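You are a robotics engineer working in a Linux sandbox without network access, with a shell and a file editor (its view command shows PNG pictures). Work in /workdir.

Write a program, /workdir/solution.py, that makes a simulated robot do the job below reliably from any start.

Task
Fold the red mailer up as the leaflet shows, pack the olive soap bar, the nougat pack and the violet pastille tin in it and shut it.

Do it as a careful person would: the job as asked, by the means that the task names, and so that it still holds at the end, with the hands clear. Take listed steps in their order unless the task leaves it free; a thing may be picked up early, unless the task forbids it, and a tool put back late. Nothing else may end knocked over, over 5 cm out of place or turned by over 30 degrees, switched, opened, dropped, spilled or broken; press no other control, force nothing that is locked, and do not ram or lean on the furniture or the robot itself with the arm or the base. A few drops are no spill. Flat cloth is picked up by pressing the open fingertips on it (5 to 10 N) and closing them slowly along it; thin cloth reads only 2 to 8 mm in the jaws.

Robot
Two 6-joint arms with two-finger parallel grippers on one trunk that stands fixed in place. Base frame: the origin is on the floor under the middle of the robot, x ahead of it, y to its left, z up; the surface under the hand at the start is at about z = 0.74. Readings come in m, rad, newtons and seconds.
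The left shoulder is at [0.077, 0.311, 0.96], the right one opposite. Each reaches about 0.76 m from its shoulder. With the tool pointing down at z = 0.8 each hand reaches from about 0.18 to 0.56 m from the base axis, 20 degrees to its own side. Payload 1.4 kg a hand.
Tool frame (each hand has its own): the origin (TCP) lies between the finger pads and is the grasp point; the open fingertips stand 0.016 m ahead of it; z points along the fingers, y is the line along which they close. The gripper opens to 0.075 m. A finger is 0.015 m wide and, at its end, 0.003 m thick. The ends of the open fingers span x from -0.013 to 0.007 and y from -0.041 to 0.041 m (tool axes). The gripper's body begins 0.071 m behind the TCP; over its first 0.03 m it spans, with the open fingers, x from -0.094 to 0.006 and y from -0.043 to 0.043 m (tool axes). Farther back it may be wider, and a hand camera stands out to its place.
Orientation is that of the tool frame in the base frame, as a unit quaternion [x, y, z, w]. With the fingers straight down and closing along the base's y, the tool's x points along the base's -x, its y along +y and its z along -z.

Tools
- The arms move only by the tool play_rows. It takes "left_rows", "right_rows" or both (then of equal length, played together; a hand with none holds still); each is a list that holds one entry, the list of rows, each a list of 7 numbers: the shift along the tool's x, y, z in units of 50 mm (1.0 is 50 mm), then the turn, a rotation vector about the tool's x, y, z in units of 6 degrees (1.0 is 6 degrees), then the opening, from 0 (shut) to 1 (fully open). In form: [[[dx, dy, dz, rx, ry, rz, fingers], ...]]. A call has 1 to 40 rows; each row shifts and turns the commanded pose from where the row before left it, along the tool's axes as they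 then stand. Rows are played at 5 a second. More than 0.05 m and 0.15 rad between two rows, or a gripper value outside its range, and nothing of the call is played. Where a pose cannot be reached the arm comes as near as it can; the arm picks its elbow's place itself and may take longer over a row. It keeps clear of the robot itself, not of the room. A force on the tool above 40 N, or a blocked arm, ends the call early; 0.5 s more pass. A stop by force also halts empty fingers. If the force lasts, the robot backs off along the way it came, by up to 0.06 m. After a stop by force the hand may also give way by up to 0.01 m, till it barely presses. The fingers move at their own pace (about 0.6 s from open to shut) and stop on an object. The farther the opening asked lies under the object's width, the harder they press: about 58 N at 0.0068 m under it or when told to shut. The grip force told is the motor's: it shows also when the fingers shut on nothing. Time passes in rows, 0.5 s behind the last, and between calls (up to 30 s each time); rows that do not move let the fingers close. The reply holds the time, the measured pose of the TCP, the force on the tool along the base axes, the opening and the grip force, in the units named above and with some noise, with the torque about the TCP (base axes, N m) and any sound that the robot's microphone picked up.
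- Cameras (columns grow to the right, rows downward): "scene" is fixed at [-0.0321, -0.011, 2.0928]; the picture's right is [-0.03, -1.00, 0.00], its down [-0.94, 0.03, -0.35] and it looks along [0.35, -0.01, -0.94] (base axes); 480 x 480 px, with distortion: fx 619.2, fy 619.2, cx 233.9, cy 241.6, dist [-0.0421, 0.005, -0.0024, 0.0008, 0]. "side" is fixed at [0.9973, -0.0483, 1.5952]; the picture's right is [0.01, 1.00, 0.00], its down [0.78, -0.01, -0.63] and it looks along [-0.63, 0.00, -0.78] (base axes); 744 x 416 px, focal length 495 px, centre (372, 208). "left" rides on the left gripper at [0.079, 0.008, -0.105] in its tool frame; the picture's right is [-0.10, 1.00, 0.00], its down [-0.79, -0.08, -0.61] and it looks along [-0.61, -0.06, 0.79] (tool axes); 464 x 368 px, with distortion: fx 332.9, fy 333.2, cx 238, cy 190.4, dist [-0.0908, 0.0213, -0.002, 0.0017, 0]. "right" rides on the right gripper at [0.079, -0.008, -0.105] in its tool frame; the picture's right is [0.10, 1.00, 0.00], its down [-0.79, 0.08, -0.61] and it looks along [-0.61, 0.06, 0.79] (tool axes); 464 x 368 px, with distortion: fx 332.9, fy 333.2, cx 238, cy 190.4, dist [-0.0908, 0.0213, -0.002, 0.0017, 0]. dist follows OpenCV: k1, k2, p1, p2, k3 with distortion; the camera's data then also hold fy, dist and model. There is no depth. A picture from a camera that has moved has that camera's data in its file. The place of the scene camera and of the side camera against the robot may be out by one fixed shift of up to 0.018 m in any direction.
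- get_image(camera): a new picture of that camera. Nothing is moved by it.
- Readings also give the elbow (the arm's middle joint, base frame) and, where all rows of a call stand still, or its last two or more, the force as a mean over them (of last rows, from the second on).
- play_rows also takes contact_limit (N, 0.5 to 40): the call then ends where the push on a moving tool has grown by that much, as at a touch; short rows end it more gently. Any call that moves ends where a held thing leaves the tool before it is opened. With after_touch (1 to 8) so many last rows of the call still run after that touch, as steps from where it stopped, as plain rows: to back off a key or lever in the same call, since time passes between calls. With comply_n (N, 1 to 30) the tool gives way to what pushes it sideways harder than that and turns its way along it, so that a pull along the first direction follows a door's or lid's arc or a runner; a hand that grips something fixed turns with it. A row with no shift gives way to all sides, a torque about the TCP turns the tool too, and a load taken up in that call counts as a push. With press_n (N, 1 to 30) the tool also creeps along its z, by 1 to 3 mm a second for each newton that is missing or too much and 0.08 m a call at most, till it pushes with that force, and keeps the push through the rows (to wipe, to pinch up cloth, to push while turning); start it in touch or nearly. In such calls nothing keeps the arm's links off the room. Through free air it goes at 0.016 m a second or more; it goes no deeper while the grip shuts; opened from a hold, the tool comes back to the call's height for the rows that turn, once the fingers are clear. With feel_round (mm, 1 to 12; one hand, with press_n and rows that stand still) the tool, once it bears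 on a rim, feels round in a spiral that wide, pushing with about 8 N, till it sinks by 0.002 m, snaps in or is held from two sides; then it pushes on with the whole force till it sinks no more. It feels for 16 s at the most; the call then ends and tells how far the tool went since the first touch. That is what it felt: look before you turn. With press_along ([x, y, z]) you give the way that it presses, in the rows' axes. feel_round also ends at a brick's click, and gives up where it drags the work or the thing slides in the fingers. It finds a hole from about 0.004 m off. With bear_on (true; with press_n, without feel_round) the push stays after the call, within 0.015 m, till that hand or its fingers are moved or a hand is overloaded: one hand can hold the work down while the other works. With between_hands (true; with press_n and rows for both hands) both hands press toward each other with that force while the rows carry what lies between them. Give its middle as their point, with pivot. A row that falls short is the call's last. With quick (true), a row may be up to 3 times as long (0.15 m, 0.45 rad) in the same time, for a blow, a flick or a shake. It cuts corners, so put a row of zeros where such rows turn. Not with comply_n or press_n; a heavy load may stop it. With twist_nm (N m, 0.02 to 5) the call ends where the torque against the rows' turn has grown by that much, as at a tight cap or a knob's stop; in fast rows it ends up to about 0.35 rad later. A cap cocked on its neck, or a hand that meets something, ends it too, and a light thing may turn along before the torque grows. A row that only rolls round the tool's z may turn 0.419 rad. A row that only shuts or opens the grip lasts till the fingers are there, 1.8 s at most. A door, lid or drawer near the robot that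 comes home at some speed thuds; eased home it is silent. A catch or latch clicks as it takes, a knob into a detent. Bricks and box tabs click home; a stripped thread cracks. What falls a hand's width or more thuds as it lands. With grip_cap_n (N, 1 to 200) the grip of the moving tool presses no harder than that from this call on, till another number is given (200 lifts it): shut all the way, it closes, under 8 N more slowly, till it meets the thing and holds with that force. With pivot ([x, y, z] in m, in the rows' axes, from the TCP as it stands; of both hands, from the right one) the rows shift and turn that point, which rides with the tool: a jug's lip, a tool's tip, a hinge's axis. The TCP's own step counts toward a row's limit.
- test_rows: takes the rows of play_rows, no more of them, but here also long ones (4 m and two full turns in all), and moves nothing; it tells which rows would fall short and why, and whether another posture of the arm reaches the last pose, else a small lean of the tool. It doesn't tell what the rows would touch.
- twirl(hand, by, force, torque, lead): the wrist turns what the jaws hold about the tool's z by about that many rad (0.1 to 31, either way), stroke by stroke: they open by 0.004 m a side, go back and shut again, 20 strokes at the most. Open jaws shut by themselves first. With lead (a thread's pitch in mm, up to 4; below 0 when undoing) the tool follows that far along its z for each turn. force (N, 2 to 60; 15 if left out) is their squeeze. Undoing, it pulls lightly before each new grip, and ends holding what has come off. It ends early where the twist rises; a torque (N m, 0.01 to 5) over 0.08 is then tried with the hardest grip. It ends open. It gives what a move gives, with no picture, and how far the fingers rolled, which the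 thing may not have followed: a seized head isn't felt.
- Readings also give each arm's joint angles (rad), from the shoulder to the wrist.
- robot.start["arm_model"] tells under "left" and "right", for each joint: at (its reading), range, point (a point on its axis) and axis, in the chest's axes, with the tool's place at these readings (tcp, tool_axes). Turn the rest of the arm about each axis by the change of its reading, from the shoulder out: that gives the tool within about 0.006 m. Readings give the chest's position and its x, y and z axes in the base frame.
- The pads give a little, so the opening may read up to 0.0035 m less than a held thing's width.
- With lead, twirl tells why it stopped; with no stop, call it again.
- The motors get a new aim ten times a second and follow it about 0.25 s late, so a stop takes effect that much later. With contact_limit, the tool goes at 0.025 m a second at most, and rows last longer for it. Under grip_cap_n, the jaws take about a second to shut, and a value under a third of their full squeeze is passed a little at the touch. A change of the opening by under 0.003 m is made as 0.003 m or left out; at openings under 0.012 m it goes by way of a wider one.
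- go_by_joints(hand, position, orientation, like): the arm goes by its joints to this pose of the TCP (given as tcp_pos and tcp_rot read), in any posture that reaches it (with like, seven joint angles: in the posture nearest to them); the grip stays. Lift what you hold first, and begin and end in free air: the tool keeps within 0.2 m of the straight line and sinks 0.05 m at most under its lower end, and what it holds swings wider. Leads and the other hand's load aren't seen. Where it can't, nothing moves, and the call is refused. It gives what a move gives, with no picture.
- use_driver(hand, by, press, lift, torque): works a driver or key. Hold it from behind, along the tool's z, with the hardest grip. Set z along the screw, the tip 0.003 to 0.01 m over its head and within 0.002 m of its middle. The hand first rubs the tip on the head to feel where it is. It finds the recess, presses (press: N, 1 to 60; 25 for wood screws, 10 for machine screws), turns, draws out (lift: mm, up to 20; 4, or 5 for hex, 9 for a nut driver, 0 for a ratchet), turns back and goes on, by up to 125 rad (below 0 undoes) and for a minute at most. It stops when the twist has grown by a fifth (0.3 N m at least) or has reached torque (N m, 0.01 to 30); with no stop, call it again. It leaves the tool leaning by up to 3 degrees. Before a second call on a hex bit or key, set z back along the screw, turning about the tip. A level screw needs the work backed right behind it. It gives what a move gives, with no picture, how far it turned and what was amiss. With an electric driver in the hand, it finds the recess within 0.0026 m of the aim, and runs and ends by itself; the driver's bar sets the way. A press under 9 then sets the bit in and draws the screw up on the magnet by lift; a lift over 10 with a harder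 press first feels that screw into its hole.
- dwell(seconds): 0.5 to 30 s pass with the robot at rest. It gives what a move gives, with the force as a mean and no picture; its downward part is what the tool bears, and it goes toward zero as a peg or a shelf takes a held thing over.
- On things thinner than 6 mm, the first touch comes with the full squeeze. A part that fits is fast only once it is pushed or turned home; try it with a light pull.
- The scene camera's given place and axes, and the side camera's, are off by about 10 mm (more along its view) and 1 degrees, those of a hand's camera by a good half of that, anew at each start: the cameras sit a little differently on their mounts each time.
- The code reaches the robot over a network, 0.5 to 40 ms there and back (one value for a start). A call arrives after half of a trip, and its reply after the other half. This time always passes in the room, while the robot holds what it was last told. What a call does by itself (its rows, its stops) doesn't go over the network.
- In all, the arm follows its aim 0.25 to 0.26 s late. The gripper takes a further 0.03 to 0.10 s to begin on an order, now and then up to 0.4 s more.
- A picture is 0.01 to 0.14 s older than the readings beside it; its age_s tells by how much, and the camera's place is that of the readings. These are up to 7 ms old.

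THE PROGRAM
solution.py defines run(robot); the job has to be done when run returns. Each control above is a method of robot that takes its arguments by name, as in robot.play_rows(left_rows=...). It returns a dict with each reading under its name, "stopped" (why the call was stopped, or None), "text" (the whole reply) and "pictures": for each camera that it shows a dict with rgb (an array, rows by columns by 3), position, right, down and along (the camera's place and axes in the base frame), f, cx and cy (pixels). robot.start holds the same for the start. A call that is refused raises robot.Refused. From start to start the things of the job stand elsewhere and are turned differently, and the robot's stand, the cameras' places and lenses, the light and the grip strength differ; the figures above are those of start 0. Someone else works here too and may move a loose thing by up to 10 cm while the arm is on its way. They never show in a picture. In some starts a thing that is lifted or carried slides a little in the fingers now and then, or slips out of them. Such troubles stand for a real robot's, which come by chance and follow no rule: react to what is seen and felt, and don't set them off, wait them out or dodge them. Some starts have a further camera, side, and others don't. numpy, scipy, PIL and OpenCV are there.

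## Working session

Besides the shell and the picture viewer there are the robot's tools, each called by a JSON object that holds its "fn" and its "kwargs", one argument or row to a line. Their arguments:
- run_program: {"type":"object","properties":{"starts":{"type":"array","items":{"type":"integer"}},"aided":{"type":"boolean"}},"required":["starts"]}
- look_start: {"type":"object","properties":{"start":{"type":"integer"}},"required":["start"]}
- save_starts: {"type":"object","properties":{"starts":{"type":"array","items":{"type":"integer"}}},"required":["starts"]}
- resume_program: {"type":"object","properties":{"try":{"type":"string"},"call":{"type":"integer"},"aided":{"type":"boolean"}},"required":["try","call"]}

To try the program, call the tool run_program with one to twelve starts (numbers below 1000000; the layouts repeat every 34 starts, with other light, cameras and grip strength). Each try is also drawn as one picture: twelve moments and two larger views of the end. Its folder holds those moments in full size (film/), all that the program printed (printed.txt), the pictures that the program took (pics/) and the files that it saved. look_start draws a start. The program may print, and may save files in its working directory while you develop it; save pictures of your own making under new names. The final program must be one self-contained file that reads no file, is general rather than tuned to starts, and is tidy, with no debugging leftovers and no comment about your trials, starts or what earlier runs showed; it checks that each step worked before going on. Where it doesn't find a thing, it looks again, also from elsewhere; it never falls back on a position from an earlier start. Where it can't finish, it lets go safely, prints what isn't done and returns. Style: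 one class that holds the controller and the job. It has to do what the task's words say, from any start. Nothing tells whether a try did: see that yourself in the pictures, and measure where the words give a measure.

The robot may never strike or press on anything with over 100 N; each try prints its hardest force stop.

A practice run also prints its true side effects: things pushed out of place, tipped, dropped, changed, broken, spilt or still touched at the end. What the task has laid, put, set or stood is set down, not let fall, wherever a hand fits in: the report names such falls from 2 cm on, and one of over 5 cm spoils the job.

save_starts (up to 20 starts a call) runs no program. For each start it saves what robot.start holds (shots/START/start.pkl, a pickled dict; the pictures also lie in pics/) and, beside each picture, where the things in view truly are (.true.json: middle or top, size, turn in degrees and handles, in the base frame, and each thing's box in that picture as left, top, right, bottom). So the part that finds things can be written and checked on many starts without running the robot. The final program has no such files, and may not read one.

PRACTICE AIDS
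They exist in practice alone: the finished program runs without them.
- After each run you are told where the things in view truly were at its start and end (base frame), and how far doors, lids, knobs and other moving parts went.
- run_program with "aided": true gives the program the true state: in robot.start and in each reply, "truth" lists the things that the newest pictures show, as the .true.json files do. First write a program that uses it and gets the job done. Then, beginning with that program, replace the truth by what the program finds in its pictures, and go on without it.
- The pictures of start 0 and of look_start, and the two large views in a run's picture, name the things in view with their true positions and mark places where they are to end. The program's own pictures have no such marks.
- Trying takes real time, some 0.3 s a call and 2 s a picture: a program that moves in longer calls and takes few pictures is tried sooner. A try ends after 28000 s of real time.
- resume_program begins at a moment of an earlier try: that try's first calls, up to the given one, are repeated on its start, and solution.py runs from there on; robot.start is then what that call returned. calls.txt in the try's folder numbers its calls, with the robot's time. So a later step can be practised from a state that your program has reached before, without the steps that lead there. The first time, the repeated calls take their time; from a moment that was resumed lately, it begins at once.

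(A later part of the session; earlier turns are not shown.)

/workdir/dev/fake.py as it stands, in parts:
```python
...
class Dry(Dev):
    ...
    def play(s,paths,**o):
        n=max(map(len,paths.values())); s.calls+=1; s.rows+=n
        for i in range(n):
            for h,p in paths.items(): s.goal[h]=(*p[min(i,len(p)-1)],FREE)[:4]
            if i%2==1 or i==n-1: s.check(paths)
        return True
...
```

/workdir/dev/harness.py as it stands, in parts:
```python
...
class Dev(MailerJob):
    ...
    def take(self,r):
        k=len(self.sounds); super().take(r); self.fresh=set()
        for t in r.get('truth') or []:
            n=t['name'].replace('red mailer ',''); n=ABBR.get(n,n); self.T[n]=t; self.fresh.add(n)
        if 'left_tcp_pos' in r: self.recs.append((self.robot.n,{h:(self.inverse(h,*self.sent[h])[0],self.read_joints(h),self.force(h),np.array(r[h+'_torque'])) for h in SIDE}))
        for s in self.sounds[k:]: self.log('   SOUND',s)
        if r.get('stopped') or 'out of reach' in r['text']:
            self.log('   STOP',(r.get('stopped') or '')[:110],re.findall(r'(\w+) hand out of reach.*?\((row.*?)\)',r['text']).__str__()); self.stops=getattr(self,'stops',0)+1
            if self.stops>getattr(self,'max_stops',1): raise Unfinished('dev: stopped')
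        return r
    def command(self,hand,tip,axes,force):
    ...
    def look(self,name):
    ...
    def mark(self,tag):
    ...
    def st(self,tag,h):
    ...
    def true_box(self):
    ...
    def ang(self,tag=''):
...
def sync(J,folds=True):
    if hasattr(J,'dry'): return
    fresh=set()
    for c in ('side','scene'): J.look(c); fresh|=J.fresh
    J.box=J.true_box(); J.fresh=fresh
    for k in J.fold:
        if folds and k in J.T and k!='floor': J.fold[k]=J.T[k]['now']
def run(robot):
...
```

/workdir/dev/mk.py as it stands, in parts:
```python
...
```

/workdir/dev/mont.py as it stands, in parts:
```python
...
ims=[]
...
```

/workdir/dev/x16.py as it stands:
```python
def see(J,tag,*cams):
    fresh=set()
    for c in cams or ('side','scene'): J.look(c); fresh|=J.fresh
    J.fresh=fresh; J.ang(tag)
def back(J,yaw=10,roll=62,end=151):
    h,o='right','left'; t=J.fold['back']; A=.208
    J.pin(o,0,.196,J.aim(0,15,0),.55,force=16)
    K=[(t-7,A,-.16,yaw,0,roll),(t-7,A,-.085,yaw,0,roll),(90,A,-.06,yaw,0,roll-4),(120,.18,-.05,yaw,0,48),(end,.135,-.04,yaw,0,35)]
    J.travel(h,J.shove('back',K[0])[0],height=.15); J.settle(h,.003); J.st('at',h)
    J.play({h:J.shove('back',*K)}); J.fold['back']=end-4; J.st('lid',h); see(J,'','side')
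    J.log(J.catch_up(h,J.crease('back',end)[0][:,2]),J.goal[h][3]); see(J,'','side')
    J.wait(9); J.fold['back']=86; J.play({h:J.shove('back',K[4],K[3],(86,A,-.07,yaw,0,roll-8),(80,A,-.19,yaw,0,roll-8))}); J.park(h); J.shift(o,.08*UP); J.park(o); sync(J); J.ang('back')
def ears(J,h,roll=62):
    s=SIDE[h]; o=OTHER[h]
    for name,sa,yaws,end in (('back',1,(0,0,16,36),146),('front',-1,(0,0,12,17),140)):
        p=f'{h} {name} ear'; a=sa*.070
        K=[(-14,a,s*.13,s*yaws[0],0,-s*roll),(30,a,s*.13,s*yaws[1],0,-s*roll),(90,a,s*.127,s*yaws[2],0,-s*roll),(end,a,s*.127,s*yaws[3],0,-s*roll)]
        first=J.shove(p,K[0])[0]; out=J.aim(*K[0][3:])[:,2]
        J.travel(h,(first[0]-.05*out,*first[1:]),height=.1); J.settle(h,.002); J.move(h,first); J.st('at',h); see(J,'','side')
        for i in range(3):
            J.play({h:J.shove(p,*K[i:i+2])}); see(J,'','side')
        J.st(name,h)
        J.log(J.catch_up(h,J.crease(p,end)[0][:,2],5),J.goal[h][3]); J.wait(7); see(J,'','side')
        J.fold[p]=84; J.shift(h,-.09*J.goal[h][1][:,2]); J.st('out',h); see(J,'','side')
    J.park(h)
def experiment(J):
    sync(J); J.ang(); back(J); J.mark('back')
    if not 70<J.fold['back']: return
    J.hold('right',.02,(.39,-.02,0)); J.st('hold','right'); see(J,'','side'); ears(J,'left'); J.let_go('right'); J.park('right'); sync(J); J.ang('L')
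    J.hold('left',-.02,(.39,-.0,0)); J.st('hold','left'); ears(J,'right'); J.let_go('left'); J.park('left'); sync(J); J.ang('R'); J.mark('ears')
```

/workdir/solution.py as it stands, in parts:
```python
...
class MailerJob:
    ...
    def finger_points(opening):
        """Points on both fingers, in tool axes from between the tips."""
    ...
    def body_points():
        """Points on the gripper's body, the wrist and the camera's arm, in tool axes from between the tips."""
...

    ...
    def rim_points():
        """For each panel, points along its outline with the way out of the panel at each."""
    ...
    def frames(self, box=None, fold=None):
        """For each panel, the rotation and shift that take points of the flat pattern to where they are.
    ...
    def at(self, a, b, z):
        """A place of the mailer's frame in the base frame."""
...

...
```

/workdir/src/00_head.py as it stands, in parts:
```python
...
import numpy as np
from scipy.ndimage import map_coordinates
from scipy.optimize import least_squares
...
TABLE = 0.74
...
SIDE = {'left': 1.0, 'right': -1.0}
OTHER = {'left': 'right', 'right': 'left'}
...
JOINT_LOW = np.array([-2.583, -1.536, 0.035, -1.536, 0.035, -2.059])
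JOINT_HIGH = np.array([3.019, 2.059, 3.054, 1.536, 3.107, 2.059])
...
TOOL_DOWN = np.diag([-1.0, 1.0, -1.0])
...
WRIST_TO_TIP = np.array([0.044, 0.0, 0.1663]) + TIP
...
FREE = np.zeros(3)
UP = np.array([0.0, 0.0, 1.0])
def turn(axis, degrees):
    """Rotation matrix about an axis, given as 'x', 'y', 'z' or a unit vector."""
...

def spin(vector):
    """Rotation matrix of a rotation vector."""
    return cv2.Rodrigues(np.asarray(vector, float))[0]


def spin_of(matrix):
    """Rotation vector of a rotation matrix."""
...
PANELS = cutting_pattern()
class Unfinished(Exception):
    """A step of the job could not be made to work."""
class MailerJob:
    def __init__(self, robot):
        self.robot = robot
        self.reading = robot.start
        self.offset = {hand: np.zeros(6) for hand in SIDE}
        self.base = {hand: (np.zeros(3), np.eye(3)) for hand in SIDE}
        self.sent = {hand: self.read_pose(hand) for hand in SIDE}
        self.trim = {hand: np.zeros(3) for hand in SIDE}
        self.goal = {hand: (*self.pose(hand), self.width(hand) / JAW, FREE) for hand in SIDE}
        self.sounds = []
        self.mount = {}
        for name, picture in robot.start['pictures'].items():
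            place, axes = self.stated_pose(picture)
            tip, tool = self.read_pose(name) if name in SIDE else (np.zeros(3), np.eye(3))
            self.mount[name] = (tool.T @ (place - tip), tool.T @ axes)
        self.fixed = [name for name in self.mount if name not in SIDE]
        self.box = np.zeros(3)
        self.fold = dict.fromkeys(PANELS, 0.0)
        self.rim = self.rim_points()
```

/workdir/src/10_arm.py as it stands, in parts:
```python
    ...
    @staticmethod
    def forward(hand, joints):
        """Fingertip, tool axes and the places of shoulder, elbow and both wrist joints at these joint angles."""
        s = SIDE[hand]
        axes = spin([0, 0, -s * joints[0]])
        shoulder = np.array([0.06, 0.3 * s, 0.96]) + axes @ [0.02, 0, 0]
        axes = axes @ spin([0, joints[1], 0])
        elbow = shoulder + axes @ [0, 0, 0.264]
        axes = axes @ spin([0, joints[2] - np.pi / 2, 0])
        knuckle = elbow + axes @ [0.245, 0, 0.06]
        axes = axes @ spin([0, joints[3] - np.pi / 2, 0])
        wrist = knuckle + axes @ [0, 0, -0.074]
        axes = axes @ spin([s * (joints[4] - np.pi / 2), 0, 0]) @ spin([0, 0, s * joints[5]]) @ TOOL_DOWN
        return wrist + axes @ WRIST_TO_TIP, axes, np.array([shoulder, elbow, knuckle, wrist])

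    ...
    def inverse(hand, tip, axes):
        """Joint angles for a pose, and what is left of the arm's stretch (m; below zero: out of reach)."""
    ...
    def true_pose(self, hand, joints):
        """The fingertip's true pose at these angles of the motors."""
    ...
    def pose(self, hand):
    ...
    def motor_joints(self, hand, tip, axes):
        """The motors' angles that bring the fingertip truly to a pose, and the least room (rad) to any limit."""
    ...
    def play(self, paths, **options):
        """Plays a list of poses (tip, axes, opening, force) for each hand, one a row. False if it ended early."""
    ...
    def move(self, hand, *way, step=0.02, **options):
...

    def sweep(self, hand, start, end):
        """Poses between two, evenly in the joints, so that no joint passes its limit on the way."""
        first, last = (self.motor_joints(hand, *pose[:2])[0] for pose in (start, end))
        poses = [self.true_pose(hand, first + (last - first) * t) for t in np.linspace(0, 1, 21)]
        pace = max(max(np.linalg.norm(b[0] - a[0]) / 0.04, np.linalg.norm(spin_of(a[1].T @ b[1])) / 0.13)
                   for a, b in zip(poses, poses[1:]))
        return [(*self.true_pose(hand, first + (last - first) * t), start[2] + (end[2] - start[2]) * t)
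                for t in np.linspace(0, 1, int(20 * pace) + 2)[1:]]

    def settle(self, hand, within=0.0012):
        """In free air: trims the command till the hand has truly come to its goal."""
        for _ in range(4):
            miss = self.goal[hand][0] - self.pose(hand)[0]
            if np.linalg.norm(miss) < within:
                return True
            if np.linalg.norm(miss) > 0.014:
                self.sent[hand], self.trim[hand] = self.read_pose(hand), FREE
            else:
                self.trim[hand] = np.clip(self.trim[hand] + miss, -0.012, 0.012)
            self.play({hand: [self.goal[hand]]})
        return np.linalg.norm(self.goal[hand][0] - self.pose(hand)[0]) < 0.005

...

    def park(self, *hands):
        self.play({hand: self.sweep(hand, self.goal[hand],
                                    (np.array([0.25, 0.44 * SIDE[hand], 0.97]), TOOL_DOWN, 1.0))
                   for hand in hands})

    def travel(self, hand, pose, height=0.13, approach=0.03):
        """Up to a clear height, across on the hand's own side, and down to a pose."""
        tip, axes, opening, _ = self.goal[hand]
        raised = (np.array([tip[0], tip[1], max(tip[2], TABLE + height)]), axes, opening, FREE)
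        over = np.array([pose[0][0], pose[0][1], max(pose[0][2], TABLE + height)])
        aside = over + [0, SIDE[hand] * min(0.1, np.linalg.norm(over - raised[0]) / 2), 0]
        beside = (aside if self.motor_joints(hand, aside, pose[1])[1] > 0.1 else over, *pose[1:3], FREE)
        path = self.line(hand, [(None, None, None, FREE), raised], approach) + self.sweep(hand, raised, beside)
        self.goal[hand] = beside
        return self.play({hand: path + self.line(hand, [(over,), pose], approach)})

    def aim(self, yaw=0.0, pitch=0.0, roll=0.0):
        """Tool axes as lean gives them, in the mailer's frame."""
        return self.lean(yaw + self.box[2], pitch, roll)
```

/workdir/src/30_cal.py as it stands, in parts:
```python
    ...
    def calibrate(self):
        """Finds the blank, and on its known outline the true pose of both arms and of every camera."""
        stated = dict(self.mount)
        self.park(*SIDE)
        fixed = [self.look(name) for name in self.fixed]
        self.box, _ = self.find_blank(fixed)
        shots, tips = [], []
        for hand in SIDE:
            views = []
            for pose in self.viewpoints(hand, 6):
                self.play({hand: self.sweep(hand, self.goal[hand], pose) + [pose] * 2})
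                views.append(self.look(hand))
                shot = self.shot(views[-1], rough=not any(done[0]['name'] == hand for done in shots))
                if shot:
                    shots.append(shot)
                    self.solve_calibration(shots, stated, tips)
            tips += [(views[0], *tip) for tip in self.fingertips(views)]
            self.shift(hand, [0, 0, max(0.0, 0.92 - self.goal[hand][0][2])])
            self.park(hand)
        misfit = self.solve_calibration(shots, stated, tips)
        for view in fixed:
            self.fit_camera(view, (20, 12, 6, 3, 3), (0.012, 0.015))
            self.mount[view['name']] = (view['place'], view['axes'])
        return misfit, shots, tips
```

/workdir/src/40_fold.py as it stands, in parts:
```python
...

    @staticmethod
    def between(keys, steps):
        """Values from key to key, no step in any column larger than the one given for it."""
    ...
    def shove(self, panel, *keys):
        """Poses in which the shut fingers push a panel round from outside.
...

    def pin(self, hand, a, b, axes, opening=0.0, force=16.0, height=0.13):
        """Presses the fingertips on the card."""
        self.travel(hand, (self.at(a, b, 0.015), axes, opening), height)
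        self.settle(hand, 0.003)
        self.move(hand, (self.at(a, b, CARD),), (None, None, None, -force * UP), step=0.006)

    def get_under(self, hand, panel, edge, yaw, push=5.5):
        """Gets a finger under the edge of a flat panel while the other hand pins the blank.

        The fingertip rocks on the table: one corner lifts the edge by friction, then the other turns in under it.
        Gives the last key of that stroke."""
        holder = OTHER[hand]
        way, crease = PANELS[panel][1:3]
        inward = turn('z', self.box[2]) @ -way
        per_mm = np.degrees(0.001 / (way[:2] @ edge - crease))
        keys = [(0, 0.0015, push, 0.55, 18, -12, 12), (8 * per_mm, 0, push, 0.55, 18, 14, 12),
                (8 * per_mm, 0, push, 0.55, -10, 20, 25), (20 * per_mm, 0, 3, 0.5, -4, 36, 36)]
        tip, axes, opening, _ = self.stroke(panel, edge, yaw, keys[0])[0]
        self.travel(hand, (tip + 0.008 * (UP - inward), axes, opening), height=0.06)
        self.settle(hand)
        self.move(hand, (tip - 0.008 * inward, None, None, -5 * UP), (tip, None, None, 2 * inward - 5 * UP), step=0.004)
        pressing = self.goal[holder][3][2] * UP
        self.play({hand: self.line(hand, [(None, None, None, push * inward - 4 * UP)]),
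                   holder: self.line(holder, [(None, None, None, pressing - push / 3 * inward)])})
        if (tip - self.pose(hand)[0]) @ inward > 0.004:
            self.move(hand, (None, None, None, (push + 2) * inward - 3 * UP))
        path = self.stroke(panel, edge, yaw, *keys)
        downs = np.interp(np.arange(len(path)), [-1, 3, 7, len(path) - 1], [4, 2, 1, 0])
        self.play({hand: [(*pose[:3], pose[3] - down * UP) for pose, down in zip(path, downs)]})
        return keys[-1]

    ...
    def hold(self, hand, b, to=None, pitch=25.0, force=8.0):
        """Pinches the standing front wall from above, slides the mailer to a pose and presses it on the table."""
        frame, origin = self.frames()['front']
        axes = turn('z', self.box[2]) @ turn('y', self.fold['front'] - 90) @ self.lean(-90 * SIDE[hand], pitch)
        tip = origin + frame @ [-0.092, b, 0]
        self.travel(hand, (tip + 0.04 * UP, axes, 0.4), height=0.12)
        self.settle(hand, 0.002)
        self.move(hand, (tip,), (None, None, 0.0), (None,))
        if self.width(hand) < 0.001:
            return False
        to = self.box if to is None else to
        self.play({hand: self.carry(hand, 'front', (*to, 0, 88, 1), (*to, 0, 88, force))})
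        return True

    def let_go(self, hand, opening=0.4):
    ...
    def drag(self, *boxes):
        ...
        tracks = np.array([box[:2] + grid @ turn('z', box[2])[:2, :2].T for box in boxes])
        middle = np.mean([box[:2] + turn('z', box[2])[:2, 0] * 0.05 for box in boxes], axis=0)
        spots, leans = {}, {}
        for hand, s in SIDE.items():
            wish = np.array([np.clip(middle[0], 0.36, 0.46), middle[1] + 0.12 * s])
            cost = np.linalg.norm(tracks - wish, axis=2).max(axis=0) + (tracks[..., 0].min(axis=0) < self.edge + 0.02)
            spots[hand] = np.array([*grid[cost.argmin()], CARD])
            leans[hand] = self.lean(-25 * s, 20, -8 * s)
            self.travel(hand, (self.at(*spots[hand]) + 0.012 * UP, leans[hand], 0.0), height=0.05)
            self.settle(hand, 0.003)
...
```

{"fn": "resume_program", "kwargs": {
  "try": "039_start6",
  "call": 97,
  "aided": true
}}

```text
start 6: the program ran to its end; ended at 259 s after 34 calls; force stops 1, the hardest at 40 N; side effects: gift mailer right dust is still touched; gift mailer left dust is still touched; gift mailer flap is still touched; gift mailer left back ear is still touched; picture: runs/044_start6/film.png
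truly, at the start (base frame, m): red mailer middle [0.417, -0.08, 0.741], turned -90.0 degrees; olive soap bar middle [0.566, 0.16, 0.748], turned -23.0 degrees; red mailer inside top [0.421, -0.08, 0.743], turned -90.0 degrees; nougat pack middle [0.536, -0.344, 0.748], turned -64.0 degrees; violet pastille tin middle [0.382, 0.238, 0.748], turned -32.0 degrees; red mailer right front ear middle [0.333, -0.194, 0.741], turned to -0.0 degrees (shut 90.0, open 0.0); red mailer front wall middle [0.332, -0.08, 0.741], turned to 0.0 degrees (shut 90.0, open 0.0); red mailer left front ear middle [0.333, 0.034, 0.741], turned to -0.0 degrees (shut 90.0, open 0.0); red mailer right outer wall middle [0.417, -0.205, 0.741], turned to -0.0 degrees (shut 90.0, open 0.0); red mailer right wall top middle [0.417, -0.24, 0.741], turned to 0.0 degrees (shut 90.0, open 0.0); red mailer left wall top middle [0.417, 0.08, 0.741], turned to 0.0 degrees (shut 90.0, open 0.0); red mailer left inner wall middle [0.417, 0.114, 0.741], turned to 0.0 degrees (shut 90.0, open 0.0); red mailer left outer wall middle [0.417, 0.045, 0.741], turned to -0.0 degrees (shut 90.0, open 0.0); red mailer right inner wall middle [0.417, -0.274, 0.741], turned to 0.0 degrees (shut 90.0, open 0.0); red mailer right back ear middle [0.501, -0.194, 0.741], turned to 0.0 degrees (shut 90.0, open 0.0); red mailer back wall middle [0.503, -0.08, 0.741], turned to -0.0 degrees (shut 90.0, open 0.0)
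truly, at the end (base frame, m): red mailer middle [0.343, 0.093, 0.742], turned -103.0 degrees; olive soap bar middle [0.614, 0.155, 0.748], turned -45.0 degrees; nougat pack middle [0.536, -0.344, 0.748], turned -64.0 degrees; violet pastille tin middle [0.296, 0.263, 0.748], turned -58.0 degrees; red mailer right lid wing middle [0.356, -0.018, 0.855], turned to -13.0 degrees (shut 90.0, open 0.0); red mailer right back ear middle [0.363, -0.028, 0.772], turned to -6.9 degrees (shut 90.0, open 0.0); red mailer left back ear middle [0.413, 0.193, 0.772], turned to -0.5 degrees (shut 90.0, open 0.0); red mailer right outer wall middle [0.314, -0.028, 0.742], turned to 0.6 degrees (shut 90.0, open 0.0); red mailer back wall middle [0.387, 0.083, 0.773], turned to 105.9 degrees (shut 90.0, open 0.0); red mailer right wall top middle [0.306, -0.062, 0.742], turned to -0.0 degrees (shut 90.0, open 0.0); red mailer lid middle [0.375, 0.085, 0.855], turned to -13.1 degrees (shut 90.0, open 0.0); red mailer right front ear middle [0.251, -0.002, 0.769], turned to -6.3 degrees (shut 90.0, open 0.0); red mailer right inner wall middle [0.298, -0.095, 0.743], turned to 0.0 degrees (shut 90.0, open 0.0); red mailer left lid wing middle [0.387, 0.187, 0.855], turned to 31.7 degrees (shut 90.0, open 0.0); red mailer left outer wall middle [0.372, 0.215, 0.743], turned to 0.5 degrees (shut 90.0, open 0.0); red mailer tuck flap middle [0.369, 0.086, 0.935], turned to 3.4 degrees (shut 90.0, open 0.0)
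truly, parts that move: red mailer right front ear turns from 90 (shut) to 0 (open) degrees: -0 at the start, -6.4 to -0 on the way, -6.3 at the end; red mailer front wall turns from 90 (shut) to 0 (open) degrees: 0 at the start, 0 to 85.5 on the way, 83.5 at the end; red mailer left front ear turns from 90 (shut) to 0 (open) degrees: -0 at the start, -6.4 to -0 on the way, -6.4 at the end; red mailer right outer wall turns from 90 (shut) to 0 (open) degrees: -0 at the start, -0 to 0.6 on the way, 0.6 at the end; red mailer right wall top turns from 90 (shut) to 0 (open) degrees: 0 at the start, 0 to 0 on the way, -0 at the end; red mailer left wall top turns from 90 (shut) to 0 (open) degrees: 0 at the start, -0.1 to 0.1 on the way, -0.1 at the end; red mailer left inner wall turns from 90 (shut) to 0 (open) degrees: 0 at the start, 0 to 0.1 on the way, 0.1 at the end; red mailer left outer wall turns from 90 (shut) to 0 (open) degrees: -0 at the start, -0 to 0.6 on the way, 0.5 at the end
```

```bash
cd /workdir; dev/lg | sed 's/M \[[^]]*\] //'
```

```text
== runs/044_start6
#99 = -29 t0 back=42? front=86? LFE=-6? RFE=-6?
#103 at r at [180.7 -159.7 88.3] err [-.4 .3 -.1] F [-3 1 -0] w 0
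#104 lid r at [.3 -31.2 58] err [14.8 8.8 12.8] F [1 -1 3] w 0
#105 = -29 t0 back=136 lid=5
#108 .007494 [-3.231 1.791 -6.665]
#109 = -29 t0 back=142 LBE=-11 lid=8 RBE=-11
#116 = back -29 t0 back=85? front=85? LBE=-7? LFE=-6? RBE=-7? RFE=-6?
#116 MARK back
#119 STOP stopped in row 1 (right hand): the held thing left the tool; the commanded pose is now the measured one []
#121 hold r at [-38.4 39.3 59.9] err [16.9 19.3 20.5] F [-3 -1 11] w 2
#122 = -24 t0 back=126 flap=4 front=84 lid=-26 RW=-25
#125 at l at [75.7 126.4 17.2] err [1 -0 1.6] F [4 2 -3] w 0
#126 = -23 t0 back=128 lid=-29
#128 = -21 t0 back=130 LW=3 lid=-31
#130 = -15 t1 back=132 LW=25 lid=-36 RW=-18
#131 STOP stopped in row 14 (left hand): the force on the tool passed its limit at 40 N (the readings are from after the []
#131 UNFINISHED dev: stopped
```

```bash
cd /workdir; ls runs/044_start6/pics | head -30; python3 dev/mont.py 044 3 1.0 '01[6-9]_side:150,0,600,330' '02[0-9]_side:150,0,600,330'
```

```text
128_scene.json
128_scene.png
129_side.json
129_side.png
130_scene.json
130_scene.png
137_side.json
137_side.png
142_side.json
142_side.png
149_side.json
149_side.png
150_scene.json
150_scene.png
156_side.json
156_side.png
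161_side.json
161_side.png
163_side.json
163_side.png
165_side.json
165_side.pngTraceback (most recent call last):
  File "/workdir/dev/mont.py", line 15, in <module>
    H=max(i.shape[0] for i in ims); W=max(i.shape[1] for i in ims); rows=-(-len(ims)//cols)
ValueError: max() iterable argument is empty
```

View /workdir/tmp/m.png

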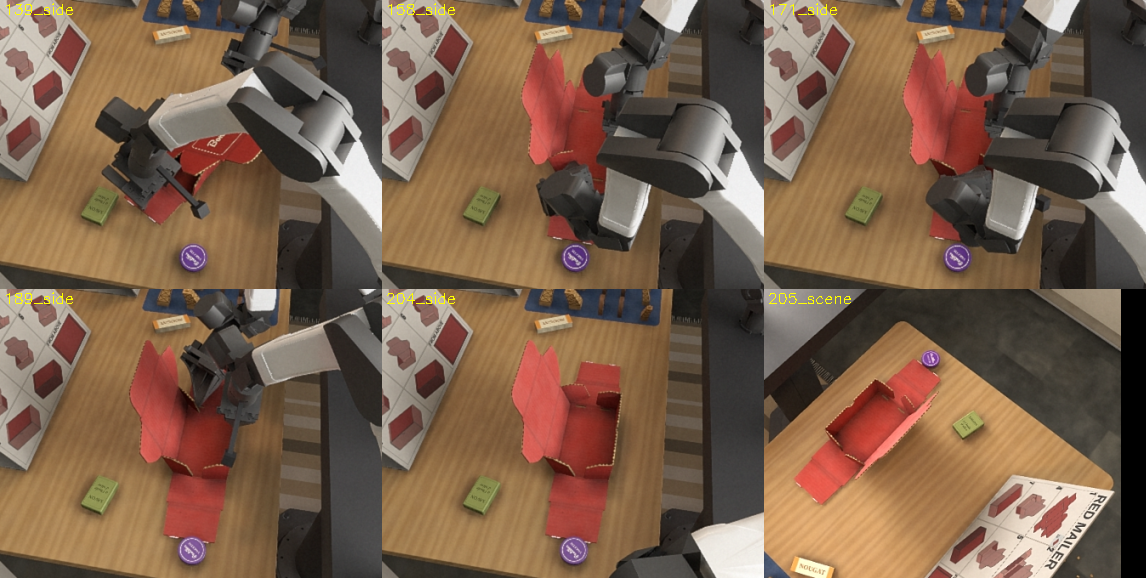

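```bash
cd /workdir; python3 dev/mont.py 044 3 0.9 '137_side:150,20,600,330' '149_side:150,20,600,330' '156_side:150,20,600,330'
```

```text
/workdir/runs/044_start6 3 (279, 1215, 3)
```

View /workdir/tmp/m.png

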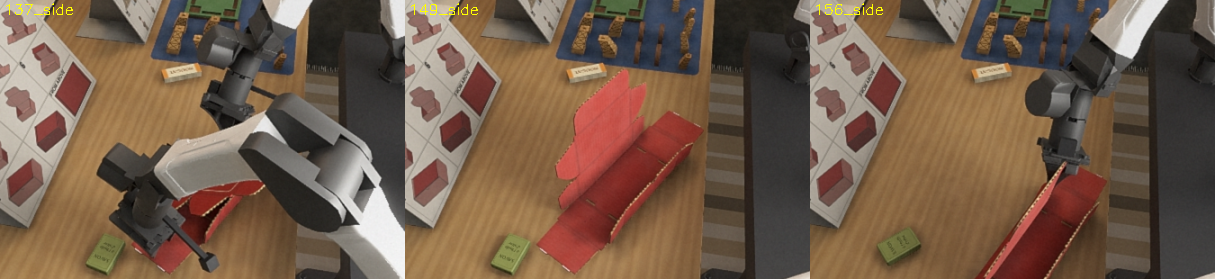

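```bash
cd /workdir
python3 - <<'E'
import re
p='/workdir/src/00_head.py'; s=open(p).read()
old=s[s.index('    @staticmethod\n    def forward'):s.index('    @staticmethod\n    def inverse')] if '    @staticmethod\n    def forward' in s else None
print(old is not None)
for f in ('00_head','10_arm'):
    t=open(f'/workdir/src/{f}.py').read(); print(f, 'def forward' in t, 'def travel' in t)
E
python3 - <<'E'
import pickle,json,glob
d=json.load(open(glob.glob('/workdir/shots/6/**/*scene*.true.json',recursive=True)[0]))
t=d if isinstance(d,list) else d.get('things',d)
for x in t: print({k:x[k] for k in x if k not in('box',)} if 'mailer' not in x['name'] else x['name'])
E
```

```text
False
00_head False False
10_arm True True
red mailer
{'name': 'olive soap bar', 'centre': [0.566, 0.16, 0.748], 'size': [0.046, 0.07, 0.017], 'yaw': -23.0, 'tilt': 0, 'foot_top_z': [0.74, 0.757]}
red mailer inside
{'name': 'nougat pack', 'centre': [0.536, -0.344, 0.748], 'size': [0.032, 0.095, 0.017], 'yaw': -64.0, 'tilt': 0, 'foot_top_z': [0.74, 0.757]}
{'name': 'violet pastille tin', 'centre': [0.382, 0.238, 0.748], 'size': [0.05, 0.05, 0.017], 'yaw': -32.0, 'tilt': 0, 'foot_top_z': [0.74, 0.757]}
red mailer right front ear
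red mailer front wall
red mailer left front ear
red mailer right outer wall
red mailer right wall top
red mailer left wall top
red mailer left inner wall
red mailer left outer wall
red mailer right inner wall
red mailer right back ear
red mailer back wall
```

```bash
cd /workdir; python3 - <<'E'
p='/workdir/src/00_head.py'; s=open(p).read()
s=s.replace('''def spin(vector):''','''def about(axis, angles):
    """Rotation matrices about axis 0, 1 or 2, one for each of the angles (rad)."""
    i, j = (axis + 1) % 3, (axis + 2) % 3
    matrices = np.zeros((*np.shape(angles), 3, 3))
    matrices[..., axis, axis] = 1
    matrices[..., i, i] = matrices[..., j, j] = np.cos(angles)
    matrices[..., j, i] = np.sin(angles)
    matrices[..., i, j] = -matrices[..., j, i]
    return matrices


def spin(vector):''')
s=s.replace('from scipy.ndimage import map_coordinates','from scipy.ndimage import distance_transform_edt, map_coordinates')
s=s.replace('''        self.rim = self.rim_points()
''','''        self.rim = self.rim_points()
        self.clutter = np.zeros((0, 3))
        self.chance = np.random.default_rng(0)
''')
open(p,'w').write(s)
p='/workdir/src/10_arm.py'; s=open(p).read()
a=s.index('        s = SIDE[hand]\n        axes = spin([0, 0, -s * joints[0]])'); b=s.index('    @staticmethod\n    def inverse')
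s=s[:a]+'''        s, joints = SIDE[hand], np.moveaxis(joints, -1, 0)
        axes = about(2, -s * joints[0])
        shoulder = np.array([0.06, 0.3 * s, 0.96]) + axes @ [0.02, 0, 0]
        axes = axes @ about(1, joints[1])
        elbow = shoulder + axes @ [0, 0, 0.264]
        axes = axes @ about(1, joints[2] - np.pi / 2)
        knuckle = elbow + axes @ [0.245, 0, 0.06]
        axes = axes @ about(1, joints[3] - np.pi / 2)
        wrist = knuckle + axes @ [0, 0, -0.074]
        axes = axes @ about(0, s * (joints[4] - np.pi / 2)) @ about(2, s * joints[5]) @ TOOL_DOWN
        return wrist + axes @ WRIST_TO_TIP, axes, np.stack([shoulder, elbow, knuckle, wrist], axis=-2)

'''+s[b:]
a=s.index('    def sweep('); b=s.index('    def settle(')
s=s[:a]+s[b:]
a=s.index('    def park('); b=s.index('    def aim(')
s=s[:a]+s[b:]
open(p,'w').write(s)
open('/workdir/src/17_route.py','w').write('''
    # ------------------------------------------------------------------ finding a way

    def free_space(self):
        """A function that tells how far points are from the mailer, the other things, the table and the trunk."""
        cell, corner, shape = 0.008, np.array([0.0, -0.72, TABLE]), (110, 180, 44)
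        points = [self.clutter]
        for name, (axes, origin) in self.frames().items():
            rim = self.rim[name][0]
            points.append(np.linspace(rim, rim.mean(axis=0), 12).reshape(-1, 3) @ axes.T + origin)
        cells = np.round((np.vstack(points) - corner) / cell).astype(int)
        free = np.ones(shape, bool)
        free[tuple(np.clip(cells, 0, np.array(shape) - 1).T)] = False
        free[:, :, 0] = free[:21, 36:145, 10:17] = False
        distance = distance_transform_edt(free, sampling=cell).astype('f')

        def lookup(points):
            cells = np.clip(np.round((points - corner) / cell).astype(int), 0, np.array(shape) - 1)
            return distance[cells[..., 0], cells[..., 1], cells[..., 2]] + np.minimum(points[..., 2] - TABLE, 0)

        return lookup

    def bulk(self, hand, joints):
        """Centres and radii of the balls by which the robot keeps its arms apart."""
        tip, axes, chain = self.forward(hand, joints)
        on_hand = np.array([(-0.045, 0, -0.13), (-0.045, 0, -0.09), (-0.08, 0, -0.09), (-0.01, 0, -0.09), (0.04, 0, -0.13),
                            (0.08, 0, -0.125), (-0.02, 0, -0.045), (0, 0, -0.01)])
        on_arm = np.array([(0, 1, 0, 0), (0, 0.6, 0.4, 0), (0, 0.3, 0.7, 0), (0, 0, 1, 0), (0, 0, 0, 1)])
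        centres = np.concatenate([on_arm @ chain, tip[..., None, :] + on_hand @ np.swapaxes(axes, -1, -2)], axis=-2)
        return centres, np.array([40, 40, 40, 68, 68, 53, 53, 30, 30, 18, 18, 22, 16]) / 1000

    def clearance(self, hand, joints, opening, space):
        """How far the arm keeps from everything at each set of the motors' angles, limits of the joints included."""
        shift, tilt = self.base[hand]
        tip, axes, chain = self.forward(hand, joints + self.offset[hand])
        shell = np.vstack([self.finger_points(opening)[::13], self.body_points()[::3]])
        points = (tip[..., None, :] + shell @ np.swapaxes(axes, -1, -2)) @ tilt.T + shift
        links = np.array([(0, 0.5, 0.5, 0), (0, 0.25, 0.75, 0), (0, 0, 1, 0), (0, 0, 0, 1)]) @ chain @ tilt.T + shift
        mine, radii = self.bulk(hand, joints)
        other = self.bulk(OTHER[hand], self.inverse(OTHER[hand], *self.sent[OTHER[hand]])[0])[0]
        apart = np.linalg.norm(mine[..., None, :] - other, axis=-1) - radii[:, None] - radii
        folded = np.linalg.norm(mine[..., 5:, None, :] - np.linspace(chain[..., 0, :], chain[..., 1, :], 4, axis=-2)[
            ..., None, :, :], axis=-1) - radii[5:, None] - 0.04
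        room = np.minimum(joints - JOINT_LOW - [0, 0, 0.4, 0, 0, 0], JOINT_HIGH - joints).min(axis=-1)
        return np.min([space(points).min(axis=-1), space(links).min(axis=-1) - 0.04, apart.min(axis=(-1, -2)),
                       folded.min(axis=(-1, -2)), 0.015 + room / 3], axis=0)

    def route(self, hand, end, margin=0.04):
        """Poses along a smooth way through the joints to a pose, bent so that it keeps clear of everything."""
        first, last = (self.motor_joints(hand, *pose[:2])[0] for pose in (self.goal[hand], end))
        space, opening = self.free_space(), max(self.goal[hand][2], end[2])
        t = np.linspace(0, 1, 31)[:, None]
        bows = np.sin(np.pi * t * [1, 2, 3]) / [1, 2, 3]

        def judge(bends):
            ways = first + t * (last - first) + bows @ bends
            steps = np.linalg.norm(np.gradient(ways, axis=-2) * [1, 1, 1, 0.5, 0.4, 0.2], axis=-1)
            clear = self.clearance(hand, ways, opening, space)
            return ways, (steps + 400 * (steps + 0.02) * np.maximum(1 - clear / margin, 0) ** 3).sum(axis=-1), clear

        way, cost, clear = judge(np.zeros((3, 6)))
        wanted = np.minimum(min(clear[0], clear[-1]) - 0.004 + 0.3 * np.minimum(t, 1 - t)[:, 0], 0.7 * margin)
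        for spread in (0.25, 0.45, 0.7):
            if (clear >= wanted).all():
                break
            mean = np.zeros((3, 6))
            for _ in range(7):
                trials = np.vstack([mean + spread * self.chance.normal(size=(79, 3, 6)), [mean]])
                ways, costs, clears = judge(trials)
                best = np.argsort(costs)[:10]
                mean, spread = trials[best].mean(axis=0), 0.02 + trials[best].std(axis=0)
                if costs[best[0]] < cost:
                    way, cost, clear = ways[best[0]], costs[best[0]], clears[best[0]]
        if clear.min() < min(0.008, clear[0] - 0.005, clear[-1] - 0.005):
            raise Unfinished(f'the {hand} hand finds no clear way')
        poses = [self.true_pose(hand, joints) for joints in way]
        pace = np.cumsum([0] + [max(np.linalg.norm(b[0] - a[0]) / np.clip(gap, 0.02, 0.04),
                                    np.linalg.norm(spin_of(a[1].T @ b[1])) / 0.13, 1e-6)
                                for a, b, gap in zip(poses, poses[1:], clear)])
        marks = np.linspace(0, pace[-1], int(pace[-1]) + 2)[1:]
        return [(*self.true_pose(hand, joints), end[2], FREE)
                for joints in np.array([np.interp(marks, pace, column) for column in way.T]).T]

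    def travel(self, hand, pose, approach=FREE):
        """Goes by a clear way to where the approach begins, and from there straight on to a pose."""
        for _ in range(3):
            path = self.route(hand, (pose[0] - approach, *pose[1:]))
            if self.play({hand: path + [(tip, *pose[1:3]) for tip in np.linspace(
                    pose[0] - approach, pose[0], 2 + int(np.linalg.norm(approach) / 0.02))]}):
                return
        raise Unfinished(f'the {hand} hand does not get to its place')

    def park(self, *hands):
        for hand in hands:
            place = np.array([0.25, 0.44 * SIDE[hand], 0.97])
            if np.linalg.norm(self.goal[hand][0] - place) > 0.001:
                self.travel(hand, (place, TOOL_DOWN, self.goal[hand][2]))
''')
p='/workdir/src/40_fold.py'; s=open(p).read()
s=s.replace("force=16.0, height=0.13):","force=16.0):").replace("self.travel(hand, (self.at(a, b, 0.015), axes, opening), height)","self.travel(hand, (self.at(a, b, 0.015), axes, opening), -0.025 * UP)")
s=s.replace("axes, opening), height=0.06)","axes, opening), -0.03 * UP)").replace("self.travel(hand, (tip + 0.04 * UP, axes, 0.4), height=0.12)","self.travel(hand, (tip + 0.04 * UP, axes, 0.4), -0.02 * UP)").replace("leans[hand], 0.0), height=0.05)","leans[hand], 0.0), -0.03 * UP)")
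open(p,'w').write(s)
p='/workdir/src/30_cal.py'; s=open(p).read()
s=s.replace("self.play({hand: self.sweep(hand, self.goal[hand], pose) + [pose] * 2})","self.travel(hand, pose)").replace("            self.shift(hand, [0, 0, max(0.0, 0.92 - self.goal[hand][0][2])])\n","")
open(p,'w').write(s)
p='/workdir/dev/harness.py'; s=open(p).read()
s=s.replace("    J.box=J.true_box(); J.fresh=fresh\n","""    J.box=J.true_box(); J.fresh=fresh
    J.clutter=np.array([np.array(t['centre'])+turn('z',t['yaw'])@(np.array(t['size'])*u) for n,t in J.T.items() if n not in PANELS and 'mailer' not in n and 'size' in t for u in itertools.product((-.5,0,.5),repeat=3)])
""")
s+='''def see(J,tag,*cams):
    fresh=set()
    for c in cams or ('side','scene'): J.look(c); fresh|=J.fresh
    J.fresh=fresh; J.ang(tag)
'''
open(p,'w').write(s)
p='/workdir/dev/x16.py'; s=open(p).read()
s=s[s.index('def back'):]
s=s.replace("J.travel(h,J.shove('back',K[0])[0],height=.15)","J.travel(h,J.shove('back',K[0])[0])")
s=s.replace("J.travel(h,(first[0]-.05*out,*first[1:]),height=.1); J.settle(h,.002); J.move(h,first)","J.travel(h,first,.05*out); J.settle(h,.002)")
s=s.replace("    sync(J); J.ang(); back(J); J.mark('back')\n","    sync(J)\n")
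open(p,'w').write(s)
p='/workdir/dev/fake.py'; s=open(p).read()
s=s.replace("s.goal[h]=(*p[min(i,len(p)-1)],FREE)[:4]","s.goal[h]=(*p[min(i,len(p)-1)],FREE)[:4]; s.sent[h]=MailerJob.command(s,h,*s.goal[h][:2],s.goal[h][3])")
s=s.replace("for h in SIDE}\n    def sag","for h in SIDE}; s.sent={h:s.goal[h][:2] for h in SIDE}\n    def sag")
open(p,'w').write(s)
E
python3 dev/mk.py x16 044 back; cat > tmp/d.py <<'E'
import sys,time; sys.path.insert(0,'/workdir/dev'); import fake,solution as S
from solution import *
def f(J):
    t=time.time(); J.hold('right',.02,(.39,-.02,0)); print(time.time()-t,J.rows); J.st('hold'); S.ears(J,'left'); J.let_go('right'); J.park('right'); print(time.time()-t,J.rows)
fake.run(f,[(.39,-.04,-28)],{'front':86,'back':88})
E
python3 tmp/d.py
```

```text
resume 044_start6 call 116
0.39279699325561523 32
1.7409782409667969 202
(0.39, -0.04, -28) : card_l=2(LFE)
```

{"fn": "resume_program", "kwargs": {
  "try": "044_start6",
  "call": 116,
  "aided": true
}}

```text
start 6: the program ran to its end; ended at 232 s after 2 calls; force stops 0; side effects: none; picture: runs/045_start6/film.png
truly, at the start (base frame, m): red mailer middle [0.417, -0.08, 0.741], turned -90.0 degrees; olive soap bar middle [0.566, 0.16, 0.748], turned -23.0 degrees; red mailer inside top [0.421, -0.08, 0.743], turned -90.0 degrees; nougat pack middle [0.536, -0.344, 0.748], turned -64.0 degrees; violet pastille tin middle [0.382, 0.238, 0.748], turned -32.0 degrees; red mailer right front ear middle [0.333, -0.194, 0.741], turned to -0.0 degrees (shut 90.0, open 0.0); red mailer front wall middle [0.332, -0.08, 0.741], turned to 0.0 degrees (shut 90.0, open 0.0); red mailer left front ear middle [0.333, 0.034, 0.741], turned to -0.0 degrees (shut 90.0,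 open 0.0); red mailer right outer wall middle [0.417, -0.205, 0.741], turned to -0.0 degrees (shut 90.0, open 0.0); red mailer right wall top middle [0.417, -0.24, 0.741], turned to 0.0 degrees (shut 90.0, open 0.0); red mailer left wall top middle [0.417, 0.08, 0.741], turned to 0.0 degrees (shut 90.0, open 0.0); red mailer left inner wall middle [0.417, 0.114, 0.741], turned to 0.0 degrees (shut 90.0, open 0.0); red mailer left outer wall middle [0.417, 0.045, 0.741], turned to -0.0 degrees (shut 90.0, open 0.0); red mailer right inner wall middle [0.417, -0.274, 0.741], turned to 0.0 degrees (shut 90.0, open 0.0); red mailer right back ear middle [0.501, -0.194, 0.741], turned to 0.0 degrees (shut 90.0, open 0.0); red mailer back wall middle [0.503, -0.08, 0.741], turned to -0.0 degrees (shut 90.0, open 0.0)
truly, at the end (base frame, m): red mailer middle [0.389, -0.038, 0.742], turned -119.0 degrees; olive soap bar middle [0.579, 0.165, 0.748], turned -13.0 degrees; red mailer inside top [0.392, -0.04, 0.743], turned -119.0 degrees; nougat pack middle [0.536, -0.344, 0.748], turned -64.0 degrees; violet pastille tin middle [0.382, 0.238, 0.748], turned -32.0 degrees; small tower leg middle [0.299, -0.414, 0.766], turned -90.0 degrees; small tower leg middle [0.305, -0.483, 0.766], turned 90.0 degrees; tower arch middle [0.368, -0.435, 0.762], turned -90.0 degrees; small tower leg middle [0.299, -0.546, 0.766], turned 0.0 degrees; tower arch middle [0.368, -0.52, 0.762], turned -90.0 degrees; tower arch middle [0.42, -0.435, 0.762], turned -90.0 degrees; small tower leg middle [0.299, -0.603, 0.766], turned -90.0 degrees; tower arch middle [0.42, -0.52, 0.762], turned -90.0 degrees; large tower leg middle [0.497, -0.431, 0.773], turned 180.0 degrees; large tower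 leg middle [0.487, -0.517, 0.773], turned -90.0 degrees; narrow tower shaft middle [0.34, -0.66, 0.761], turned -90.0 degrees
truly, parts that move: red mailer right front ear turns from 90 (shut) to 0 (open) degrees: -0 at the start, -6.4 to -0 on the way, -6.4 at the end; red mailer front wall turns from 90 (shut) to 0 (open) degrees: 0 at the start, 0 to 85.5 on the way, 85.4 at the end; red mailer left front ear turns from 90 (shut) to 0 (open) degrees: -0 at the start, -6.4 to -0 on the way, -6.4 at the end; red mailer right outer wall turns from 90 (shut) to 0 (open) degrees: -0 at the start, -0 to -0 on the way, 0 at the end; red mailer right wall top turns from 90 (shut) to 0 (open) degrees: 0 at the start, 0 to 0 on the way, -0 at the end; red mailer left wall top turns from 90 (shut) to 0 (open) degrees: 0 at the start, -0.1 to 0.1 on the way, -0.1 at the end; red mailer left inner wall turns from 90 (shut) to 0 (open) degrees: 0 at the start, 0 to 0.1 on the way, 0.1 at the end; red mailer left outer wall turns from 90 (shut) to 0 (open) degrees: -0 at the start, -0 to -0 on the way, -0 at the end
```

```bash
cd /workdir; dev/lg | sed 's/M \[[^]]*\] //'
```

```text
== runs/045_start6
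#118 Traceback (most recent call last):
 File "solution.py", line 985, in run
 try: experiment(J)
 ~~~~~~~~~~^^^
 File "solution.py", line 1016, in experiment
 sync(J)
 ~~~~^^^
 File "solution.py", line 980, in sync
 J.clutter=np.array([np.array(t['centre'])+turn('z',t['yaw'])@(np.array(t['size'])*u) for n,t in J.T.items() if n not in PANELS and 'mailer' not in n and 'size' in t for u in itertools.product((-.5,0,.5),repeat=3)])
 ~^^^^^^^^^^
KeyError: 'centre'
```

```bash
cd /workdir; sed -i "s/and 'size' in t for u/and 'size' in t and 'centre' in t and len(t['size'])==3 for u/; s/turn('z',t\['yaw'\])@/turn('z',t.get('yaw',0))@/" dev/harness.py; python3 dev/mk.py x16 044 back
```

```text
resume 044_start6 call 116
```

{"fn": "resume_program", "kwargs": {
  "try": "044_start6",
  "call": 116,
  "aided": true
}}

```text
start 6: the program ran to its end; ended at 369 s after 80 calls; force stops 0; side effects: none; picture: runs/046_start6/film.png
truly, at the start (base frame, m): red mailer middle [0.417, -0.08, 0.741], turned -90.0 degrees; olive soap bar middle [0.566, 0.16, 0.748], turned -23.0 degrees; red mailer inside top [0.421, -0.08, 0.743], turned -90.0 degrees; nougat pack middle [0.536, -0.344, 0.748], turned -64.0 degrees; violet pastille tin middle [0.382, 0.238, 0.748], turned -32.0 degrees; red mailer right front ear middle [0.333, -0.194, 0.741], turned to -0.0 degrees (shut 90.0, open 0.0); red mailer front wall middle [0.332, -0.08, 0.741], turned to 0.0 degrees (shut 90.0, open 0.0); red mailer left front ear middle [0.333, 0.034, 0.741], turned to -0.0 degrees (shut 90.0, open 0.0); red mailer right outer wall middle [0.417, -0.205, 0.741], turned to -0.0 degrees (shut 90.0, open 0.0); red mailer right wall top middle [0.417, -0.24, 0.741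], turned to 0.0 degrees (shut 90.0, open 0.0); red mailer left wall top middle [0.417, 0.08, 0.741], turned to 0.0 degrees (shut 90.0, open 0.0); red mailer left inner wall middle [0.417, 0.114, 0.741], turned to 0.0 degrees (shut 90.0, open 0.0); red mailer left outer wall middle [0.417, 0.045, 0.741], turned to -0.0 degrees (shut 90.0, open 0.0); red mailer right inner wall middle [0.417, -0.274, 0.741], turned to 0.0 degrees (shut 90.0, open 0.0); red mailer right back ear middle [0.501, -0.194, 0.741], turned to 0.0 degrees (shut 90.0, open 0.0); red mailer back wall middle [0.503, -0.08, 0.741], turned to -0.0 degrees (shut 90.0, open 0.0)
truly, at the end (base frame, m): red mailer middle [0.395, -0.003, 0.741], turned -90.0 degrees; olive soap bar middle [0.579, 0.165, 0.748], turned -13.0 degrees; red mailer inside top [0.399, -0.003, 0.743], turned -90.0 degrees; nougat pack middle [0.536, -0.344, 0.748], turned -64.0 degrees; violet pastille tin middle [0.382, 0.247, 0.749], turned -37.0 degrees; small tower leg middle [0.299, -0.414, 0.766], turned -90.0 degrees; small tower leg middle [0.305, -0.483, 0.766], turned 90.0 degrees; tower arch middle [0.368, -0.435, 0.762], turned -90.0 degrees; small tower leg middle [0.299, -0.546, 0.766], turned 0.0 degrees; tower arch middle [0.368, -0.52, 0.762], turned -90.0 degrees; tower arch middle [0.42, -0.435, 0.762], turned -90.0 degrees; small tower leg middle [0.299, -0.603, 0.766], turned -90.0 degrees; tower arch middle [0.42, -0.52, 0.762], turned -90.0 degrees; large tower leg middle [0.497, -0.431, 0.773], turned 180.0 degrees; narrow tower shaft middle [0.34, -0.66, 0.761], turned -90.0 degrees; large tower leg middle [0.487, -0.517, 0.773], turned -90.0 degrees
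truly, parts that move: red mailer right front ear turns from 90 (shut) to 0 (open) degrees: -0 at the start, -6.4 to 147 on the way, 86.7 at the end; red mailer front wall turns from 90 (shut) to 0 (open) degrees: 0 at the start, 0 to 88.9 on the way, 85.9 at the end; red mailer left front ear turns from 90 (shut) to 0 (open) degrees: -0 at the start, -6.4 to 145 on the way, 85.4 at the end; red mailer right outer wall turns from 90 (shut) to 0 (open) degrees: -0 at the start, -0 to 0.4 on the way, 0.3 at the end; red mailer right wall top turns from 90 (shut) to 0 (open) degrees: 0 at the start, 0 to 0 on the way, -0 at the end; red mailer left wall top turns from 90 (shut) to 0 (open) degrees: 0 at the start, -0.1 to 0 on the way, -0.1 at the end; red mailer left inner wall turns from 90 (shut) to 0 (open) degrees: 0 at the start, 0 to 0.1 on the way, 0.1 at the end; red mailer left outer wall turns from 90 (shut) to 0 (open) degrees: -0 at the start, -0 to 0.4 on the way, 0.3 at the end
```

```bash
cd /workdir; dev/lg | sed 's/M \[[^]]*\] //'
```

```text
== runs/046_start6
#122 hold r at [-50 19.3 37.7] err [5.4 -.7 -1.8] F [-2 -2 9] w 2.5
#123 = -1 t0 back=79
#128 at l at [74.8 125.8 18.3] err [.1 -.6 2.7] F [-3 -1 2] w 0
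#129 = -1 t0 back=76 front=87 LBE=-27
#131 = -1 t0 back=73 LBE=-11
#133 = -1 t0 
#135 = -1 t0 
#135 back l at [35.7 61.3 23.4] err [5.7 -1.3 3.6] F [0 1 -0] w 0
#136 -.002057 [-.762 .5162 .0707]
#138 = -1 t0 
#139 out l at [-11.8 124.6 62] err [4.8 -2.3 0] F [1 -1 -4] w 0
#140 = -1 t0 
#142 at l at [-96.9 121.2 15.1] err [-1.2 .3 -1] F [1 -0 1] w 0
#143 = -1 t0 
#145 = -1 t0 LFE=12
#147 = -1 t0 LFE=76
#149 = -1 t0 LFE=137
#149 front l at [-22.4 69.5 15.2] err [3.4 3.6 -3.3] F [4 0 2] w 0
#150 .0008879 [-.6663 -.5594 -.0233]
#152 = -1 t0 LFE=145
#153 out l at [-52.1 142.1 56.3] err [-3.1 .3 -4.4] F [-0 -2 -5] w 0
#154 = -1 t0 LFE=86
#159 = L -1 t0 back=73? front=86? LBE=-11? LFE=86? RBE=-7? RFE=-6?
#163 hold l at [-54.7 -24.4 38.5] err [.6 -4.4 -.9] F [1 -4 9] w 2.5
#166 at r at [79.4 -125.9 10.4] err [-.6 -.3 -0] F [-4 1 1] w 0
#167 = 0 t0 
#169 = 0 t2 back=82 front=89 RBE=24
#171 = 0 t0 front=86 RBE=92
#173 = 0 t0 back=74 RBE=141
#173 back r at [34.3 -59.9 25.9] err [-.3 2.3 1.9] F [1 -1 -2] w 0
#173 -.0005801 [0 0 0]
#175 = 0 t0 
#176 out r at [-8.4 -123.1 67.7] err [3.7 3.4 1.5] F [2 0 -4] w 0
#177 = 0 t0 RBE=83
#179 at r at [-97.4 -120.6 15.2] err [-1.7 .4 -.9] F [-1 -0 3] w 0
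#180 = 0 t0 
#182 = 0 t0 RFE=18
#184 = 0 t0 RFE=79
#186 = 0 t0 RFE=138
#186 front r at [-21.1 -68.5 16.7] err [4.8 -2.7 -1.8] F [2 -2 -0] w 0
#187 .001199 [-.7338 .6161 -.0256]
#189 = 0 t0 RFE=147
#190 out r at [-49.5 -142.9 54.1] err [-.5 -1.1 -6.6] F [1 2 -4] w 0
#191 = 0 t0 RFE=87
#196 = R 0 t0 back=74? front=86? LBE=-11? LFE=85? RBE=83? RFE=87?
#196 MARK ears
```

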